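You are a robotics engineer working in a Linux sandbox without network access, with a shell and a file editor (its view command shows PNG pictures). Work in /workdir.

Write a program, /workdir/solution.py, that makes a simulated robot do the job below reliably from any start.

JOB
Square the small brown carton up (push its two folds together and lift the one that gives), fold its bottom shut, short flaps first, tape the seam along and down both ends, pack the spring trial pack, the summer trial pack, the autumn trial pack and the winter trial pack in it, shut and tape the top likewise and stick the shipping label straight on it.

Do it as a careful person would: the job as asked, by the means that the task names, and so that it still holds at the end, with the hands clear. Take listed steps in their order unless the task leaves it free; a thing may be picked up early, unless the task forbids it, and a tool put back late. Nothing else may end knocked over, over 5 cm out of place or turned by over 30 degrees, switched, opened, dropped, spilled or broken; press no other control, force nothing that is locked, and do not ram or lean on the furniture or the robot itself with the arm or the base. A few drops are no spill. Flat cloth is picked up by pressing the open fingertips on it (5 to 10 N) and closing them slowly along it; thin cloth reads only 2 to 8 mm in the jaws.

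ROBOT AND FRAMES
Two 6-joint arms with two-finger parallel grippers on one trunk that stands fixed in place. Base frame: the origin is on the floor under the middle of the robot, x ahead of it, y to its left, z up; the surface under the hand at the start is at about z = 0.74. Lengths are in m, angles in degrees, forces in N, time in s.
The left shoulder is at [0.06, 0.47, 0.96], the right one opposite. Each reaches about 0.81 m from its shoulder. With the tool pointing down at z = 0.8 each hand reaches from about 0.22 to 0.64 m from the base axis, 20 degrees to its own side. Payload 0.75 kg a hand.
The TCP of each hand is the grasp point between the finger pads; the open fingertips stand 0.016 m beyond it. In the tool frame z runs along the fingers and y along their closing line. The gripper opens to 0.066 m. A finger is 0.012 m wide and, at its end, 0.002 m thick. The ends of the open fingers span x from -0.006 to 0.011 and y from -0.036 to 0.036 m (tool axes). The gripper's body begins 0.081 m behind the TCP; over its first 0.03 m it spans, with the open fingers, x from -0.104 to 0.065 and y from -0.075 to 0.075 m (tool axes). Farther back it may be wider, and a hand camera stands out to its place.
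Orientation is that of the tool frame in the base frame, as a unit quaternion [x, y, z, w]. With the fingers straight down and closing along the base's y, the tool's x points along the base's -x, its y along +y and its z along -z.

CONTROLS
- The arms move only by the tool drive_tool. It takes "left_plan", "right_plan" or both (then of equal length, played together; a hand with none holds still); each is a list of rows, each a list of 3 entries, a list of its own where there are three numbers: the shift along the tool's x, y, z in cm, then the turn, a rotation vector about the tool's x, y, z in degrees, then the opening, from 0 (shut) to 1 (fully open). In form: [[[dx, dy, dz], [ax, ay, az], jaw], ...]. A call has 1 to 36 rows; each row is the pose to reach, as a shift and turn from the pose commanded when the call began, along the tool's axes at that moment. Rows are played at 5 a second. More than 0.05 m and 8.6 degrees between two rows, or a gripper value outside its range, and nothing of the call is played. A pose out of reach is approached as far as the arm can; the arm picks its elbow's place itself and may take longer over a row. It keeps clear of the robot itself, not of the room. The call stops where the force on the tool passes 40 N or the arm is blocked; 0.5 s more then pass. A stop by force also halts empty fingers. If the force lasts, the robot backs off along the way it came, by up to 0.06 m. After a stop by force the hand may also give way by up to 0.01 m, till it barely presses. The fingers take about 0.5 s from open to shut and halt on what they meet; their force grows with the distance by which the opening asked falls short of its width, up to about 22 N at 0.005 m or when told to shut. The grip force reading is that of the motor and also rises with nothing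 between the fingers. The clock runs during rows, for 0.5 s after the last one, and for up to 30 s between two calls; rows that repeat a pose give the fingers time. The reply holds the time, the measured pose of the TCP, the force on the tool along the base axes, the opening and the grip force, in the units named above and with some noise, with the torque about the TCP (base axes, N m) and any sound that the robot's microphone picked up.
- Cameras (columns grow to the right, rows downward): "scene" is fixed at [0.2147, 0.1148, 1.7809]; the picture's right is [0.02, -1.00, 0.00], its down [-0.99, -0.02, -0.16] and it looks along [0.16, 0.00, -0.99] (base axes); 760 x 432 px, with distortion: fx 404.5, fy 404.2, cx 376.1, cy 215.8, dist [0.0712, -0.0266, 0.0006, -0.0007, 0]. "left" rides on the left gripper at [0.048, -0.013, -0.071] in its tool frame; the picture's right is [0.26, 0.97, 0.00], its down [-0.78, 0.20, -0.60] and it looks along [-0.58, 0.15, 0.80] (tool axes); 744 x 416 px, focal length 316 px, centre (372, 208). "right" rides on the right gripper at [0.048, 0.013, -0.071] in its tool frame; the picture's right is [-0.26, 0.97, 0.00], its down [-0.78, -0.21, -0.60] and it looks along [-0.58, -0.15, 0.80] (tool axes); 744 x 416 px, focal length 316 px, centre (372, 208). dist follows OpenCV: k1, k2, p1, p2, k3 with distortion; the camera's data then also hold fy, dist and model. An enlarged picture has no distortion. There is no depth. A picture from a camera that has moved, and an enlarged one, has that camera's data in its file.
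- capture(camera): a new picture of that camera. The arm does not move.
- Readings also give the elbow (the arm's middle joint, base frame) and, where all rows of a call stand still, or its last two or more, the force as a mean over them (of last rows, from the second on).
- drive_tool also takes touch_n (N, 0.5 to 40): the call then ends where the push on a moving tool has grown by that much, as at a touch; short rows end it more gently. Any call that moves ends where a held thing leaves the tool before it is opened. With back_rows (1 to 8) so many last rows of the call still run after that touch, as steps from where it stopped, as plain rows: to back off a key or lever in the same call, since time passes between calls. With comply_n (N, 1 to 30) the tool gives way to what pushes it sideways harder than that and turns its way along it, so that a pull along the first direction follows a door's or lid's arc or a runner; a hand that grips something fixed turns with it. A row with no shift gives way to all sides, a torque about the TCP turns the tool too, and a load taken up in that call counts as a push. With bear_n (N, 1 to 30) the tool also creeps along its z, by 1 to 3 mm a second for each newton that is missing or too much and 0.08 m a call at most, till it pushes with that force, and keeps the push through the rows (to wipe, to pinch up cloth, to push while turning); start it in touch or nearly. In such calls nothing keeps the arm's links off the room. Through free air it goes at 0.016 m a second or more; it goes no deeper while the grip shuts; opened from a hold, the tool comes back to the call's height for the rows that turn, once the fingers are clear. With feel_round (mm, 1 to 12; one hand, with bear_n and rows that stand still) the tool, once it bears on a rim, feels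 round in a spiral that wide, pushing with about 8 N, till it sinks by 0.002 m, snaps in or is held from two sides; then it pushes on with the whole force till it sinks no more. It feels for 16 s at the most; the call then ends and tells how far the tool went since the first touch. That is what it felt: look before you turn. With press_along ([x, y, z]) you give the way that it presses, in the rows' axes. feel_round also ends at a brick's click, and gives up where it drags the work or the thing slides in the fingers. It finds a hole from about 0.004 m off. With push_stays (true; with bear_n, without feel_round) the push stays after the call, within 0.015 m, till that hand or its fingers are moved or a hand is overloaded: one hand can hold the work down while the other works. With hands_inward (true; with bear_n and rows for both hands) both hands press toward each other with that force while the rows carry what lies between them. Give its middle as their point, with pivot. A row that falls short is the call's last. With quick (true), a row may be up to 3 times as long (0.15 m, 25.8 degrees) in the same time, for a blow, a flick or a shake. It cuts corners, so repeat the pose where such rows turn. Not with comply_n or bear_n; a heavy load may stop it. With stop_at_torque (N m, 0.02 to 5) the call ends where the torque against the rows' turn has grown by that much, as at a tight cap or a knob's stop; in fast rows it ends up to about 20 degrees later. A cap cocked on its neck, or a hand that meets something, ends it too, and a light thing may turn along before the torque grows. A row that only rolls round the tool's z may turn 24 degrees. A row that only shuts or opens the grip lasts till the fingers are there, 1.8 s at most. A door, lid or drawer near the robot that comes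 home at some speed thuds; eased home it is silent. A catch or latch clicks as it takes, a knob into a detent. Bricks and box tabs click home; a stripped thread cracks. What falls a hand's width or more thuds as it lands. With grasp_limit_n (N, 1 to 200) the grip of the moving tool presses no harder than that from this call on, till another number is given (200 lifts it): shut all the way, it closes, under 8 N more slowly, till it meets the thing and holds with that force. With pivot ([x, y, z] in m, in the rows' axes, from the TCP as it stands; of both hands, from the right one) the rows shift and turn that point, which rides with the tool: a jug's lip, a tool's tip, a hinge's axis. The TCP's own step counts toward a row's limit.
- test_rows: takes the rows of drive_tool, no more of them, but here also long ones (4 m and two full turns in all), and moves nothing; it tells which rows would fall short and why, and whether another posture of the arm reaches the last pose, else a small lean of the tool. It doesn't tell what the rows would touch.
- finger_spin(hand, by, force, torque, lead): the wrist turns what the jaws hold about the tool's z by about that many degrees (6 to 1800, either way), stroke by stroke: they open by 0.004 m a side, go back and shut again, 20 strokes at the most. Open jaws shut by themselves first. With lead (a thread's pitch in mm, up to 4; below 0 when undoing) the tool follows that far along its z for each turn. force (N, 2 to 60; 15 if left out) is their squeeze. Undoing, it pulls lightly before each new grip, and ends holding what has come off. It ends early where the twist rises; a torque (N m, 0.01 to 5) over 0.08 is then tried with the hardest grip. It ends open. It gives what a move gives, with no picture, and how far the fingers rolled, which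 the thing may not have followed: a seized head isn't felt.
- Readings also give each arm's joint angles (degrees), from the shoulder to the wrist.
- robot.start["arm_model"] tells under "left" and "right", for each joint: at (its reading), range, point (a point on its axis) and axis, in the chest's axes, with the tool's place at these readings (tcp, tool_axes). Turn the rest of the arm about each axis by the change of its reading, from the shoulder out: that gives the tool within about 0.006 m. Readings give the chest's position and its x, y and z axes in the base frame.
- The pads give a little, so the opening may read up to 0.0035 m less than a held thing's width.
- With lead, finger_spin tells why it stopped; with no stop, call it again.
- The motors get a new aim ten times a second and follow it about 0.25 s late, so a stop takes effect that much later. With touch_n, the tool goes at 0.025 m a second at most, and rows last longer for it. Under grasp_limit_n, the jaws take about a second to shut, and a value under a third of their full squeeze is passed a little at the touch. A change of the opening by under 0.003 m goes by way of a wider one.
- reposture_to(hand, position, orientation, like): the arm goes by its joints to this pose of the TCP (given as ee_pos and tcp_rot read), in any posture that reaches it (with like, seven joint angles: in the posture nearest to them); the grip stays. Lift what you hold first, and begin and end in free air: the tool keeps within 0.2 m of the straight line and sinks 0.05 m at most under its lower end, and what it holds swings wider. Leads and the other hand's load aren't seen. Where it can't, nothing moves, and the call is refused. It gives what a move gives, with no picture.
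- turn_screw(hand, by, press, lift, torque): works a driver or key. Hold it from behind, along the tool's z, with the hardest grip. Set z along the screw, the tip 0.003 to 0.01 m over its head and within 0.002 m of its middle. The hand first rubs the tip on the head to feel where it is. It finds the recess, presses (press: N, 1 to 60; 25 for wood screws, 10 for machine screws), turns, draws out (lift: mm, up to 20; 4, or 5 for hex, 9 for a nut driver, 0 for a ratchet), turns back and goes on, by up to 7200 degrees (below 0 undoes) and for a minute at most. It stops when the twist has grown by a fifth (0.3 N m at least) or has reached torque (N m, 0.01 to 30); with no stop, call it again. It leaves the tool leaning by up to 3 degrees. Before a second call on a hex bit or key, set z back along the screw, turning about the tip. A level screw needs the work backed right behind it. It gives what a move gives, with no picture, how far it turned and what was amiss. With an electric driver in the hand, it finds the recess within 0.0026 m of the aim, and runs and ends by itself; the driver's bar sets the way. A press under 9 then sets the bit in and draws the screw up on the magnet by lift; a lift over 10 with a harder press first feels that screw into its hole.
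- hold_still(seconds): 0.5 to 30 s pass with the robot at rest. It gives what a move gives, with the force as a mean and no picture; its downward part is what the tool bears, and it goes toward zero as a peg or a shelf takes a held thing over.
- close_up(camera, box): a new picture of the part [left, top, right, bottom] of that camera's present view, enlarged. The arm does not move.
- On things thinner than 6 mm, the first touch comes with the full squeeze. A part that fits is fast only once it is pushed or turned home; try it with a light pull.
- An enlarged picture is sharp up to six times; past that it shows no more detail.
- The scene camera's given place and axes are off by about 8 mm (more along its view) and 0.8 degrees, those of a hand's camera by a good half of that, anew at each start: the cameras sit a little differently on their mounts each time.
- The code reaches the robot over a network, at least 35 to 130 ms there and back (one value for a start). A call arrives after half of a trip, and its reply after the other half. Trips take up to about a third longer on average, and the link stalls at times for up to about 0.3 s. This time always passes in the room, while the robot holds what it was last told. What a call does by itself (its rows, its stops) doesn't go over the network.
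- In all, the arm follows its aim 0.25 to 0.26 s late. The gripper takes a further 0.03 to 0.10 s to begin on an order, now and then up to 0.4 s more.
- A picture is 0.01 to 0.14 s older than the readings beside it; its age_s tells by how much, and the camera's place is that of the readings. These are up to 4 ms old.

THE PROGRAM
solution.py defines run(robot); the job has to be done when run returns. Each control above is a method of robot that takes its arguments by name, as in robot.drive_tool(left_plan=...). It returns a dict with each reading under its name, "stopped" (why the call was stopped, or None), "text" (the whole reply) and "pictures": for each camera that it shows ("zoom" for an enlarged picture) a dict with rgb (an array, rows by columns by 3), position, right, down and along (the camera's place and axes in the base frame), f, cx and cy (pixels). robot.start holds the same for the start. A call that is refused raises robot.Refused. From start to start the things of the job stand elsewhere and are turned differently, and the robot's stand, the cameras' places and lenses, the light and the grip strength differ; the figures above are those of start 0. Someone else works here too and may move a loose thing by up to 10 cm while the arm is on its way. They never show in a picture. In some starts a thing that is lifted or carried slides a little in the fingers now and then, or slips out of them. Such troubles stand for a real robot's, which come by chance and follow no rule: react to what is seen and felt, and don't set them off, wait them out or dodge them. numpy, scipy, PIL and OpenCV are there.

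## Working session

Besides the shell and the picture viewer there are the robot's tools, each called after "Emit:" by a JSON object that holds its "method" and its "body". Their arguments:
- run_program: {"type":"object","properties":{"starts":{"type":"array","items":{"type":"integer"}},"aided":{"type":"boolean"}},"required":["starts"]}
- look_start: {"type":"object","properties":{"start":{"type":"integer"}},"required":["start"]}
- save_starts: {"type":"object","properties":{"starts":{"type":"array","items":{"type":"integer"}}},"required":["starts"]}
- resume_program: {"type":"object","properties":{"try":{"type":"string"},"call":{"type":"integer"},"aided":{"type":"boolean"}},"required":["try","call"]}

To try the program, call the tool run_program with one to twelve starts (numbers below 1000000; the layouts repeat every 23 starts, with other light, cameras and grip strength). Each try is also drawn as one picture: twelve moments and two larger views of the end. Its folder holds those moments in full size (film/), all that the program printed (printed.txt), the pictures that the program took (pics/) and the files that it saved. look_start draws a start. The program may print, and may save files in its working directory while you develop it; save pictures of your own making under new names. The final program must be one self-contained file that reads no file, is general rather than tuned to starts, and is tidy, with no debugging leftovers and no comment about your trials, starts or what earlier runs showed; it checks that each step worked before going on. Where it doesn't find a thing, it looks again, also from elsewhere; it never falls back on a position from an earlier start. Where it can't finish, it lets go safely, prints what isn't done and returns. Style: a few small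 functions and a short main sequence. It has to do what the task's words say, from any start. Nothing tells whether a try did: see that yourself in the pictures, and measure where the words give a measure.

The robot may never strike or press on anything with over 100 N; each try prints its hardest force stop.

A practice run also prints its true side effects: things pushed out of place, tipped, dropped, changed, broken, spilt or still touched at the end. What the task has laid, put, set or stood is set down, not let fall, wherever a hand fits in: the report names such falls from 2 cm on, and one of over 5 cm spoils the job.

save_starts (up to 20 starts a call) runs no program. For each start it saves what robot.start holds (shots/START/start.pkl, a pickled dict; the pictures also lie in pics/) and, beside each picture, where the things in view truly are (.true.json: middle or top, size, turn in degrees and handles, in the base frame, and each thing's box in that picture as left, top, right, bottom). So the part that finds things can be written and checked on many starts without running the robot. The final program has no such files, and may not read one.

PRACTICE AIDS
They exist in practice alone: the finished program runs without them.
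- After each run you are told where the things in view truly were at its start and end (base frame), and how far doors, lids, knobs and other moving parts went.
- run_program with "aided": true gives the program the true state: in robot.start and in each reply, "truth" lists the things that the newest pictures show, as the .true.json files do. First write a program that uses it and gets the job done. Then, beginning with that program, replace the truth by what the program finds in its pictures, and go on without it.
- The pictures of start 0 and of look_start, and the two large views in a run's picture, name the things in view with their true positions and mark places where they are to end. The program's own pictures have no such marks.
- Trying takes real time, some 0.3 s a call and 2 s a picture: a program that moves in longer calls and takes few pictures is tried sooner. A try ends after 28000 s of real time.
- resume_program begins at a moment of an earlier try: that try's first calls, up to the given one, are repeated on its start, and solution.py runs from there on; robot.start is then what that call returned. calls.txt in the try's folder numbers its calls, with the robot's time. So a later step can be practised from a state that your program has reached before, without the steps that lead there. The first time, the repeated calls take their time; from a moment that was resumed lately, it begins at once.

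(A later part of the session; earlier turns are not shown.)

Emit:
{"method": "run_program", "body": {"starts": [11,10,20,14], "aided": true}}

```text
start 11: the program ran to its end; ended at 163 s after 105 calls; force stops 1, the hardest at 42 N; side effects: none; picture: runs/080_start11/film.png
truly, at the start (base frame, m): small brown carton middle [0.387, -0.12, 0.742], turned -88.0 degrees; spring trial pack middle [0.31, 0.357, 0.76], turned -109.0 degrees; small brown carton inside top [0.343, -0.122, 0.818], turned -88.0 degrees; summer trial pack middle [0.29, 0.193, 0.76], turned 73.0 degrees; autumn trial pack middle [0.442, 0.344, 0.76], turned 149.0 degrees; winter trial pack middle [0.438, 0.142, 0.76], turned 128.0 degrees; shipping label middle [0.575, 0.172, 0.815], turned -97.0 degrees; small brown carton left wall middle [0.386, -0.085, 0.748], turned to 2.0 degrees (shut 90.0, open 0.0); small brown carton left bottom flap middle [0.301, -0.088, 0.748], turned to 0.0 degrees (shut 90.0, open 0.0); small brown carton front bottom flap middle [0.298, -0.123, 0.742], turned to 0.0 degrees (shut 90.0, open 0.0); small brown carton left top flap middle [0.471, -0.083, 0.748], turned to 0.0 degrees (shut 90.0, open 0.0); small brown carton front top flap middle [0.476, -0.118, 0.742], turned to 0.0 degrees (shut 90.0, open 0.0); small brown carton back wall middle [0.392, -0.27, 0.751], turned to 178.0 degrees (shut 90.0, open 0.0); small brown carton back bottom flap middle [0.303, -0.273, 0.751], turned to 0.0 degrees (shut 90.0, open 0.0); small brown carton back top flap middle [0.48, -0.267, 0.751], turned to 0.0 degrees (shut 90.0, open 0.0); label feeder middle [0.601, 0.168, 0.777], turned -97.0 degrees
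truly, at the end (base frame, m): small brown carton middle [0.413, -0.052, 0.742], turned -88.0 degrees; spring trial pack middle [0.31, 0.357, 0.76], turned -109.0 degrees; small brown carton inside top [0.368, -0.054, 0.818], turned -88.0 degrees; summer trial pack middle [0.35, 0.238, 0.76], turned 93.0 degrees; autumn trial pack middle [0.442, 0.344, 0.76], turned 149.0 degrees; winter trial pack middle [0.555, 0.395, 0.76], turned 32.0 degrees; shipping label middle [0.575, 0.172, 0.815], turned -97.0 degrees; red tape gun middle [0.418, -0.505, 0.769], turned 16.0 degrees; small brown carton right bottom flap middle [0.336, -0.24, 0.745], turned to 0.4 degrees (shut 90.0, open 0.0); small brown carton back bottom flap middle [0.33, -0.206, 0.751], turned to -0.0 degrees (shut 90.0, open 0.0); small brown carton right wall middle [0.421, -0.237, 0.744], turned to 2.0 degrees (shut 90.0, open 0.0); small brown carton back wall middle [0.419, -0.202, 0.751], turned to 178.0 degrees (shut 90.0, open 0.0); small brown carton right top flap middle [0.505, -0.233, 0.745], turned to 0.4 degrees (shut 90.0, open 0.0); small brown carton back top flap middle [0.508, -0.198, 0.751], turned to -0.0 degrees (shut 90.0, open 0.0)
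truly, parts that move: small brown carton left wall turns from 90 (shut) to 0 (open) degrees: 2 at the start, 2 to 2.1 on the way, 2 at the end; small brown carton left bottom flap turns from 90 (shut) to 0 (open) degrees: 0 at the start, -0.1 to 0 on the way, -0.1 at the end; small brown carton front bottom flap turns from 90 (shut) to 0 (open) degrees: 0 at the start, 0 to 0.5 on the way, 0.5 at the end; small brown carton left top flap turns from 90 (shut) to 0 (open) degrees: 0 at the start, 0 to 0 on the way, 0 at the end; small brown carton front top flap turns from 90 (shut) to 0 (open) degrees: 0 at the start, 0 to 0.1 on the way, 0.1 at the end; small brown carton back wall turns from 90 (shut) to 0 (open) degrees: 178 at the start, 178 to 178 on the way, 178 at the end; small brown carton back bottom flap turns from 90 (shut) to 0 (open) degrees: 0 at the start, 0 to 0 on the way, -0 at the end; small brown carton back top flap turns from 90 (shut) to 0 (open) degrees: 0 at the start, 0 to 0 on the way, -0 at the end
square up: stopped in row 10 (left hand): the force on the tool passed its limit at 42 N (the readings are from after the stop); the commanded pose is now the measured one
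square up: the fold has not given

start 10: the program ran to its end; ended at 94 s after 60 calls; force stops 0; side effects: none; picture: runs/080_start10/film.png
truly, at the start (base frame, m): spring trial pack middle [0.246, 0.255, 0.76], turned -58.0 degrees; small brown carton inside top [0.272, -0.116, 0.818], turned -56.0 degrees; summer trial pack middle [0.389, 0.41, 0.76], turned -66.0 degrees; autumn trial pack middle [0.405, 0.235, 0.76], turned -62.0 degrees; winter trial pack middle [0.312, 0.11, 0.76], turned -147.0 degrees; shipping label middle [0.526, 0.193, 0.815], turned -108.0 degrees; small brown carton left wall middle [0.289, -0.062, 0.748], turned to 2.0 degrees (shut 90.0, open 0.0); small brown carton left top flap middle [0.36, -0.015, 0.748], turned to 0.0 degrees (shut 90.0, open 0.0); small brown carton front top flap middle [0.383, -0.042, 0.742], turned to 0.0 degrees (shut 90.0, open 0.0); small brown carton left bottom flap middle [0.218, -0.109, 0.748], turned to 0.0 degrees (shut 90.0, open 0.0); small brown carton front bottom flap middle [0.235, -0.14, 0.742], turned to 0.0 degrees (shut 90.0, open 0.0); small brown carton back wall middle [0.392, -0.216, 0.751], turned to 178.0 degrees (shut 90.0, open 0.0); small brown carton back top flap middle [0.466, -0.167, 0.751], turned to 0.0 degrees (shut 90.0, open 0.0); label feeder middle [0.551, 0.185, 0.777], turned -108.0 degrees; small brown carton back bottom flap middle [0.318, -0.265, 0.751], turned to 0.0 degrees (shut 90.0, open 0.0); small brown carton right wall middle [0.411, -0.245, 0.744], turned to 2.0 degrees (shut 90.0, open 0.0)
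truly, at the end (base frame, m): small brown carton middle [0.381, -0.005, 0.742], turned -86.0 degrees; spring trial pack middle [0.246, 0.255, 0.76], turned -58.0 degrees; small brown carton inside top [0.336, -0.008, 0.818], turned -86.0 degrees; autumn trial pack middle [0.404, 0.24, 0.76], turned -66.0 degrees; winter trial pack middle [0.531, 0.419, 0.76], turned -91.0 degrees; shipping label middle [0.526, 0.193, 0.815], turned -108.0 degrees; red tape gun middle [0.429, -0.422, 0.769], turned 23.0 degrees; small brown carton right bottom flap middle [0.31, -0.195, 0.744], turned to 0.1 degrees (shut 90.0, open 0.0); small brown carton back bottom flap middle [0.303, -0.161, 0.751], turned to 0.0 degrees (shut 90.0, open 0.0); small brown carton right wall middle [0.394, -0.19, 0.744], turned to 2.0 degrees (shut 90.0, open 0.0); small brown carton back wall middle [0.392, -0.154, 0.751], turned to 178.0 degrees (shut 90.0, open 0.0); small brown carton right top flap middle [0.479, -0.183, 0.744], turned to 0.0 degrees (shut 90.0, open 0.0)
truly, parts that move: small brown carton left wall turns from 90 (shut) to 0 (open) degrees: 2 at the start, 2 to 2 on the way, 2 at the end; small brown carton left top flap turns from 90 (shut) to 0 (open) degrees: 0 at the start, 0 to 0 on the way, 0 at the end; small brown carton front top flap turns from 90 (shut) to 0 (open) degrees: 0 at the start, 0 to 0.1 on the way, 0.1 at the end; small brown carton left bottom flap turns from 90 (shut) to 0 (open) degrees: 0 at the start, 0 to 0 on the way, 0 at the end; small brown carton front bottom flap turns from 90 (shut) to 0 (open) degrees: 0 at the start, 0 to 0.1 on the way, 0.1 at the end; small brown carton back wall turns from 90 (shut) to 0 (open) degrees: 178 at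 the start, 178 to 178 on the way, 178 at the end; small brown carton back top flap turns from 90 (shut) to 0 (open) degrees: 0 at the start, 0 to 0 on the way, 0 at the end; small brown carton back bottom flap turns from 90 (shut) to 0 (open) degrees: 0 at the start, 0 to 0 on the way, 0 at the end
square up: the table is not under the fingers
square up: a finger has slipped over its fold

start 20: the program ran to its end; ended at 648 s after 351 calls; force stops 2, the hardest at 46 N; side effects: none; picture: runs/080_start20/film.png
truly, at the start (base frame, m): small brown carton middle [0.4, -0.045, 0.742], turned -90.0 degrees; spring trial pack middle [0.305, 0.27, 0.76], turned -88.0 degrees; small brown carton inside top [0.355, -0.045, 0.818], turned -90.0 degrees; summer trial pack middle [0.377, 0.191, 0.76], turned -106.0 degrees; autumn trial pack middle [0.43, 0.27, 0.76], turned -91.0 degrees; winter trial pack middle [0.441, 0.348, 0.76], turned 96.0 degrees; shipping label middle [0.555, 0.23, 0.815], turned -90.0 degrees; small brown carton left bottom flap middle [0.315, -0.01, 0.748], turned to 0.0 degrees (shut 90.0, open 0.0); small brown carton left wall middle [0.4, -0.01, 0.748], turned to 2.0 degrees (shut 90.0, open 0.0); small brown carton front bottom flap middle [0.311, -0.045, 0.742], turned to 0.0 degrees (shut 90.0, open 0.0); small brown carton left top flap middle [0.485, -0.01, 0.748], turned to 0.0 degrees (shut 90.0, open 0.0); small brown carton front top flap middle [0.489, -0.045, 0.742], turned to 0.0 degrees (shut 90.0, open 0.0); small brown carton back bottom flap middle [0.311, -0.195, 0.751], turned to 0.0 degrees (shut 90.0, open 0.0); small brown carton back wall middle [0.4, -0.195, 0.751], turned to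 178.0 degrees (shut 90.0, open 0.0); small brown carton back top flap middle [0.489, -0.195, 0.751], turned to 0.0 degrees (shut 90.0, open 0.0); label feeder middle [0.581, 0.23, 0.777], turned -90.0 degrees
truly, at the end (base frame, m): small brown carton middle [0.422, -0.065, 0.792], turned -40.0 degrees; spring trial pack middle [0.423, -0.159, 0.767], turned 48.0 degrees; autumn trial pack middle [0.426, -0.153, 0.807], turned 49.0 degrees; winter trial pack middle [0.339, -0.081, 0.807], turned 47.0 degrees; shipping label middle [0.555, 0.23, 0.815], turned -90.0 degrees; red tape gun middle [0.41, -0.459, 0.769], turned 17.0 degrees; small brown carton back top flap middle [0.344, -0.161, 0.867], turned to 50.3 degrees (shut 90.0, open 0.0); small brown carton back wall middle [0.325, -0.184, 0.792], turned to 91.0 degrees (shut 90.0, open 0.0); small brown carton right top flap middle [0.43, -0.172, 0.841], turned to 87.7 degrees (shut 90.0, open 0.0); small brown carton right wall middle [0.459, -0.196, 0.792], turned to 89.0 degrees (shut 90.0, open 0.0); small brown carton front top flap middle [0.404, -0.086, 0.869], turned to 48.1 degrees (shut 90.0, open 0.0); small brown carton left top flap middle [0.318, -0.076, 0.841], turned to 87.6 degrees (shut 90.0, open 0.0); small brown carton back bottom flap middle [0.35, -0.154, 0.742], turned to 90.0 degrees (shut 90.0, open 0.0)
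truly, parts that move: small brown carton left bottom flap turns from 90 (shut) to 0 (open) degrees: 0 at the start, -7 to 103.6 on the way, 89.7 at the end; small brown carton left wall turns from 90 (shut) to 0 (open) degrees: 2 at the start, 2 to 135 on the way, 89 at the end; small brown carton front bottom flap turns from 90 (shut) to 0 (open) degrees: 0 at the start, -1.5 to 90.3 on the way, 89.9 at the end; small brown carton left top flap turns from 90 (shut) to 0 (open) degrees: 0 at the start, 0 to 98.1 on the way, 87.6 at the end; small brown carton front top flap turns from 90 (shut) to 0 (open) degrees: 0 at the start, -50.3 to 90.3 on the way, 48.1 at the end; small brown carton back bottom flap turns from 90 (shut) to 0 (open) degrees: 0 at the start, -1.5 to 90.3 on the way, 90 at the end; small brown carton back wall turns from 90 (shut) to 0 (open) degrees: 178 at the start, 45 to 178 on the way, 91 at the end; small brown carton back top flap turns from 90 (shut) to 0 (open) degrees: 0 at the start, -4.3 to 90.3 on the way, 50.3 at the end
tape seam: stopped in row 13 (right hand): the force on the tool passed its limit at 46 N (the readings are from after the stop); the commanded pose is now the measured one
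tape seam: stopped in row 3 (right hand): the force on the tool passed its limit at 40 N (the readings are from after the stop); the commanded pose is now the measured one

start 14: the program ran to its end; ended at 213 s after 139 calls; force stops 0; side effects: none; picture: runs/080_start14/film.png
truly, at the start (base frame, m): small brown carton middle [0.462, -0.097, 0.742], turned -69.0 degrees; spring trial pack middle [0.413, 0.293, 0.76], turned -151.0 degrees; small brown carton inside top [0.42, -0.113, 0.818], turned -69.0 degrees; summer trial pack middle [0.403, 0.133, 0.76], turned -70.0 degrees; autumn trial pack middle [0.547, 0.334, 0.76], turned -167.0 degrees; winter trial pack middle [0.548, 0.189, 0.76], turned -131.0 degrees; shipping label middle [0.674, 0.184, 0.815], turned -108.0 degrees; small brown carton left bottom flap middle [0.37, -0.095, 0.748], turned to 0.0 degrees (shut 90.0, open 0.0); small brown carton left wall middle [0.449, -0.064, 0.748], turned to 2.0 degrees (shut 90.0, open 0.0); small brown carton front bottom flap middle [0.379, -0.129, 0.742], turned to 0.0 degrees (shut 90.0, open 0.0); small brown carton left top flap middle [0.528, -0.033, 0.748], turned to 0.0 degrees (shut 90.0, open 0.0); small brown carton front top flap middle [0.545, -0.065, 0.742], turned to 0.0 degrees (shut 90.0, open 0.0); small brown carton back bottom flap middle [0.433, -0.269, 0.751], turned to 0.0 degrees (shut 90.0, open 0.0); small brown carton back wall middle [0.516, -0.237, 0.751], turned to 178.0 degrees (shut 90.0, open 0.0); small brown carton back top flap middle [0.598, -0.205, 0.751], turned to 0.0 degrees (shut 90.0, open 0.0); label feeder middle [0.699, 0.175, 0.777], turned -108.0 degrees
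truly, at the end (base frame, m): small brown carton middle [0.477, 0.001, 0.742], turned -76.0 degrees; spring trial pack middle [0.413, 0.293, 0.76], turned -151.0 degrees; small brown carton inside top [0.434, -0.01, 0.818], turned -76.0 degrees; summer trial pack middle [0.423, 0.419, 0.76], turned -89.0 degrees; autumn trial pack middle [0.547, 0.334, 0.76], turned -167.0 degrees; winter trial pack middle [0.552, 0.443, 0.76], turned -88.0 degrees; shipping label middle [0.674, 0.184, 0.815], turned -108.0 degrees; red tape gun middle [0.512, -0.476, 0.769], turned -7.0 degrees; small brown carton right bottom flap middle [0.44, -0.197, 0.763], turned to -0.2 degrees (shut 90.0, open 0.0); small brown carton back bottom flap middle [0.426, -0.16, 0.789], turned to 0.0 degrees (shut 90.0, open 0.0)
truly, parts that move: small brown carton left bottom flap turns from 90 (shut) to 0 (open) degrees: 0 at the start, 0 to 0 on the way, -0 at the end; small brown carton left wall turns from 90 (shut) to 0 (open) degrees: 2 at the start, 2 to 70.3 on the way, 16.6 at the end; small brown carton front bottom flap turns from 90 (shut) to 0 (open) degrees: 0 at the start, 0 to 0.3 on the way, 0.3 at the end; small brown carton left top flap turns from 90 (shut) to 0 (open) degrees: 0 at the start, 0 to 0 on the way, -0 at the end; small brown carton front top flap turns from 90 (shut) to 0 (open) degrees: 0 at the start, 0 to 0.9 on the way, 0.9 at the end; small brown carton back bottom flap turns from 90 (shut) to 0 (open) degrees: 0 at the start, 0 to 0 on the way, 0 at the end; small brown carton back wall turns from 90 (shut) to 0 (open) degrees: 178 at the start, 109.8 to 178 on the way, 163.4 at the end; small brown carton back top flap turns from 90 (shut) to 0 (open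) degrees: 0 at the start, 0 to 0 on the way, 0 at the end
set aside: the winter pack is not between the fingers
square up: the walls do not come upright
square up: the walls do not come upright
```

```bash
cd /workdir && wc -l src/*.py && cat src/core.py
```

```text
   82 src/aided.py
  182 src/core.py
  161 src/dev.py
   78 src/dev0.py
  726 src/job.py
  114 src/rig.py
   16 src/things.py
 1359 total
import re

import cv2
import numpy as np
from scipy.optimize import least_squares
from scipy.spatial.transform import Rotation

SIDES = ("left", "right")
TABLE = 0.74
TIP = 0.016                      # fingertips beyond the TCP
JAW = 0.066                      # widest opening
LIMITS = np.array([[-175, 175], [-104, 70], [2, 178], [-175, 175], [-105, 126], [-175, 175]], float)
UPPER, CRANK, FORE, HAND = 0.3059, 11.23, 0.3, 0.2
X, Y, Z = np.eye(3)
EASY = np.array([0, 0, 90, 0, 60, 0.0])


class Failed(Exception):
    """A step of the job cannot be done."""


class Stopped(Failed):
    """A move has ended early."""


class Slipped(Failed):
    """What a hand carried has left it."""


# ---------------------------------------------------------------- geometry

def unit(v):
    v = np.asarray(v, float)
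    return v / np.linalg.norm(v)


def wrap(a, period=360.0):
    return (a + period / 2) % period - period / 2


def sind(a):
    return np.sin(np.radians(a))


def cosd(a):
    return np.cos(np.radians(a))


def heading(v):
    return float(np.degrees(np.arctan2(v[1], v[0])))


def shift(*p):
    T = np.eye(4)
    T[:3, 3] = p[0] if len(p) == 1 else p
    return T


def turn(axis, angle, about=(0, 0, 0)):
    T = np.eye(4)
    T[:3, :3] = cv2.Rodrigues(unit(axis) * np.radians(angle))[0]
    T[:3, 3] = np.asarray(about, float) - T[:3, :3] @ about
    return T


def rotvec(T):
    return Rotation.from_matrix(T[:3, :3]).as_rotvec(degrees=True)


def twist(v):
    """Pose from a shift (m) and a rotation vector (degrees)."""
    T = shift(v[:3])
    T[:3, :3] = cv2.Rodrigues(np.radians(np.asarray(v[3:6], float)))[0]
    return T


def inv(T):
    return np.linalg.inv(T)


def apply(T, points):
    return np.asarray(points, float) @ T[:3, :3].T + T[:3, 3]


def tool(p, z, x=None, y=None):
    """Pose at p with its z axis along z and its x (or y) axis as near as may be to the one given."""
    z = unit(z)
    y = unit(np.cross(z, x)) if y is None else unit(np.cross(z, np.cross(y, z)))
    T = shift(p)
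    T[:3, :3] = np.column_stack([np.cross(y, z), y, z])
    return T


def tip(p, z, x=None, y=None):
    """Like tool, but p is where the fingertips are."""
    return tool(p, z, x, y) @ shift(0, 0, -TIP)


def place(x, y, yaw=0.0, z=TABLE):
    return shift(x, y, z) @ turn(Z, yaw)


def lifted(T, height):
    return shift(0, 0, height) @ T


def close(A, B, distance, angle):
    return np.linalg.norm(A[:2, 3] - B[:2, 3]) < distance and abs(wrap(heading(A[:3, 0]) - heading(B[:3, 0]))) < angle


# -------------------------------------------------------------- kinematics

def mirror(side):
    return 1.0 if side == "right" else -1.0


def shoulder(side):
    return np.array([0.06, -0.47 * mirror(side), 0.96])


def links(side, q):
    """Frames of the elbow, the wrist and the TCP for joint angles q."""
    s = mirror(side)
    elbow = shift(shoulder(side)) @ turn(Z, s * q[0]) @ turn(Y, q[1]) @ shift(UPPER * sind(CRANK), 0, UPPER * cosd(CRANK))
    wrist = elbow @ turn(Y, q[2] - 90) @ shift(FORE, 0, 0) @ turn(X, s * q[3]) @ turn(Y, q[4])
    return elbow, wrist, wrist @ turn(X, s * q[5]) @ shift(HAND, 0, 0) @ turn(Y, 90)


def joints(side, T, near):
    """Joint angles for the pose T that continue from the angles near; None if it is too far away."""
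    s = mirror(side)
    w = T[:3, 3] - HAND * T[:3, 2] - shoulder(side)
    d = np.linalg.norm(w)
    if not 0.05 < d < UPPER + FORE - 0.002:
        return None
    yaw = heading(w)
    lean = heading([w[2], np.hypot(w[0], w[1])]) - np.degrees(np.arccos((UPPER**2 + d * d - FORE**2) / (2 * UPPER * d)))
    pitch = lean + 90 - np.degrees(np.arccos((UPPER**2 + FORE**2 - d * d) / (2 * UPPER * FORE)))
    M = turn(Y, -pitch) @ turn(Z, -yaw) @ T @ turn(Y, -90)
    a, b, c = heading([-M[2, 0], M[1, 0]]), np.degrees(np.arccos(np.clip(M[0, 0], -1, 1))), heading([M[0, 2], M[0, 1]])
    options = [np.array([s * yaw, lean - CRANK, pitch + 90 - lean + CRANK,
                         near[3] + wrap(s * a + k - near[3]), -b if k else b, near[5] + wrap(s * c + k - near[5])])
               for k in (0, 180)]
    return min(options, key=lambda q: np.abs(q - near).sum())


def posture(side, T, flipped=False):
    """Joint angles for the pose T with the wrist bent the usual way, or the other way."""
    q = joints(side, T, np.zeros(6))
    if q is not None and (q[4] < 0) != flipped:
        q[3:] = wrap(q[3] + 180), -q[4], wrap(q[5] + 180)
    return q


def margin(q):
    """Degrees to the nearest joint limit."""
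    return -99.0 if q is None else float(min((q - LIMITS[:, 0]).min(), (LIMITS[:, 1] - q).min()))


def between(A, B, step, angle, count=None):
    """Poses from A (left out) to B: a straight line, the fingers swinging the shortest way while they roll."""
    axis = np.cross(A[:3, 2], B[:3, 2])
    swing = heading([A[:3, 2] @ B[:3, 2], np.linalg.norm(axis)])
    axis = axis if swing > 1e-6 else X
    roll = heading((turn(axis, swing) @ A)[:3, :3].T @ B[:3, 0])
    n = count or int(max(1, np.ceil(np.linalg.norm(B[:3, 3] - A[:3, 3]) / step), np.ceil(np.hypot(swing, roll) / angle)))
    poses = []
    for t in np.arange(1, n + 1) / n:
        T = turn(axis, swing * t) @ A @ turn(Z, roll * t)
        T[:3, 3] = A[:3, 3] + t * (B[:3, 3] - A[:3, 3])
        poses.append(T)
    return poses


def follow(side, poses, q):
    """The least margin to the joint limits along the poses, and the joint angles at their end."""
    worst = 99.0
    for T in poses:
        p = joints(side, T, q)
        worst = min(worst, margin(p))
        q = q if p is None else p
    return worst, q
```

```bash
cd /workdir && cat src/things.py src/rig.py
```

```text
# ------------------------------------------------------------------ things

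LENGTH, WIDTH, HEIGHT, FLAP, BOARD = 0.22, 0.15, 0.101, 0.075, 0.0035
HINGE = (0.1118, 0.0768)               # from the carton's middle to the hinges of its short and its long flaps
UPRIGHT = place(0.34, 0, -90, TABLE + HEIGHT + 0.004)           # frames at the height of the upper hinges
UPSIDE_DOWN = place(0.34, 0, -90, TABLE + HEIGHT + FLAP + 0.001)
OPEN, FOLDED, SHUT = "open", "folded", "shut"
PACKS = ("spring", "summer", "autumn", "winter")
PACK = np.array([0.052, 0.09, 0.04])
LABEL = (0.114, 0.076)
FEEDER = np.array([0.145, 0.125, 0.075])
BODY = np.array([[x, y * side, z] for side in (-1, 0, 1) for x, y, z in (                # corners of the gripper's body
    (0.015, 0.075, -0.068), (-0.015, 0.075, -0.068), (0.068, 0.03, -0.065), (0.045, 0.03, -0.05), (-0.104, 0.02, -0.09), (-0.06, 0.02, -0.09))])
HANDLE, ROLLER = np.array([-0.078, -0.024, 0]), np.array([0.106, -0.06, 0])     # from the middle of the gun's roll


# ------------------------------------------------------------------ motion

class Rig:
    """The robot, moved by poses in the base frame."""
    load = None

    def __init__(self, robot):
        self.robot = robot
        self.last = robot.start
        self.load = None
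        self.aim = {s: self.pose(s) for s in SIDES}
        self.jaw = {s: float(np.clip(round(self.width(s) / JAW, 1), 0, 1)) for s in SIDES}

    def pose(self, side):
        T = shift(self.last[side + "_ee_pos"])
        T[:3, :3] = Rotation.from_quat(self.last[side + "_tcp_rot"]).as_matrix()
        return T

    def angles(self, side):
        return np.delete(np.array(self.last[side + "_joint angles"], float), 2)

    def width(self, side):
        return self.last[side + "_gripper_width"]

    def force(self, side):
        return np.array(self.last[side + "_ft_force"])

    def legs(self, side, ways, step, angle):
        """Rows (pose, opening) for each of the ways; a way is a pose, an opening, both, or None to wait."""
        A, jaw, q, legs = self.aim[side], self.jaw[side], self.angles(side), []
        for way in ways:
            B, jaw = way if isinstance(way, tuple) else (A, jaw) if way is None else (A, way) if np.isscalar(way) else (way, jaw)
            poses = between(A, B, step, angle)
            worst, q = follow(side, poses, q)
            if worst < 0:
                self.warn(side, worst, B, q)
            legs.append((A, B, len(poses), jaw))
            A = B
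        return legs

    def warn(self, *a):
        pass

    def move(self, left=None, right=None, step=0.03, angle=7.0, **options):
        """Take one or both hands through their ways, in step with each other. Returns False if stopped early."""
        plans = {s: w if isinstance(w, list) else [w] for s, w in zip(SIDES, (left, right)) if w is not None}
        count = max(len(w) for w in plans.values())
        legs = {s: self.legs(s, w + [None] * (count - len(w)), step, angle) for s, w in plans.items()}
        rows = {s: [] for s in plans}
        for k in range(count):
            n = max(legs[s][k][2] for s in plans)
            for s in plans:
                A, B, _, jaw = legs[s][k]
                rows[s] += [(T, jaw) for T in between(A, B, step, angle, n)]
        total = len(next(iter(rows.values())))
        size = int(np.ceil(total / np.ceil(total / 36)))
        return all(self.play({s: r[k:k + size] for s, r in rows.items()}, options) for k in range(0, total, size))

    def go(self, side, *ways, **options):
        return self.move(**{side: list(ways)}, **options)

    def glide(self, jaw=None, rate=8.0, **goals):
        """Go through free air to a goal (pose, joint angles) for one or both hands, turning all joints evenly."""
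        starts = {s: joints(s, self.aim[s], self.angles(s)) for s in goals}
        starts = {s: self.angles(s) if q is None else q for s, q in starts.items()}
        if any(margin(q) < 0 for _, q in goals.values()):
            raise Failed("a pose is out of reach")
        count = int(1 + max(np.abs(q - starts[s]).max() / rate for s, (_, q) in goals.items()))
        paths = {s: [links(s, starts[s] + (q - starts[s]) * k / count)[2] for k in range(1, count)] + [T] for s, (T, q) in goals.items()}
        self.move(**{s: [(T, self.jaw[s] if jaw is None else jaw) for T in path] for s, path in paths.items()}, step=0.045, angle=8.3)

    def fly(self, left=None, right=None, jaw=None):
        self.glide(jaw, **{s: (T, posture(s, T)) for s, T in zip(SIDES, (left, right)) if T is not None})

    def play(self, rows, options):
        plans = {}
        for s, r in rows.items():
            steps = [(inv(self.aim[s]) @ T, jaw) for T, jaw in r]
            plans[s + "_plan"] = [[(100 * D[:3, 3]).tolist(), rotvec(D).tolist(), float(jaw)] for D, jaw in steps]
        self.last = self.robot.drive_tool(**plans, **options)
        text, why = self.last["text"], self.last["stopped"]
        stopped, before = "out of reach" in text or why, dict(self.aim)
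        for s, r in rows.items():
            self.aim[s], self.jaw[s] = self.reached(s, r) if stopped else r[-1]
        if stopped and "row's line" not in text:
            self.aim.update({s: self.pose(s) for s in (SIDES if why else rows)})
        if why and "held thing left" in why:
            if self.load and "(%s hand" % self.load[0] in why:
                load, self.load = self.load[1], None
                raise Slipped(load + " has slipped out of the fingers")
            done = int(re.search(r"row (\d+)", why).group(1))
            return self.move(**{s: rows[s][done - 1:] or rows[s][-1:] if s in rows else before[s] for s in SIDES}, **options)
        if stopped and not options.get("touch_n"):
            raise Stopped(why or "a pose is out of reach")
        return not stopped

    def reached(self, side, rows):
        """The point of the rows' path nearest to where the tool stopped."""
        now, A, near = self.pose(side), self.aim[side], []
        for B, jaw in rows:
            near += [(T, jaw) for T in [A] + between(A, B, 0.001, 0.5)]
            A = B
        return min(near, key=lambda r: np.linalg.norm(r[0][:3, 3] - now[:3, 3]) + 0.002 * np.linalg.norm(rotvec(inv(r[0]) @ now)))

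    def look(self, camera):
        return self.robot.capture(camera=camera)["pictures"][camera]

    def repose(self, side, T, q):
        """Go to a pose by the joints, ending in the posture nearest to the joint angles q."""
        self.last = self.robot.reposture_to(hand=side, position=T[:3, 3].tolist(), like=np.insert(q, 2, 0).tolist(),
                                            orientation=Rotation.from_matrix(T[:3, :3]).as_quat().tolist())
        self.aim[side] = T
```

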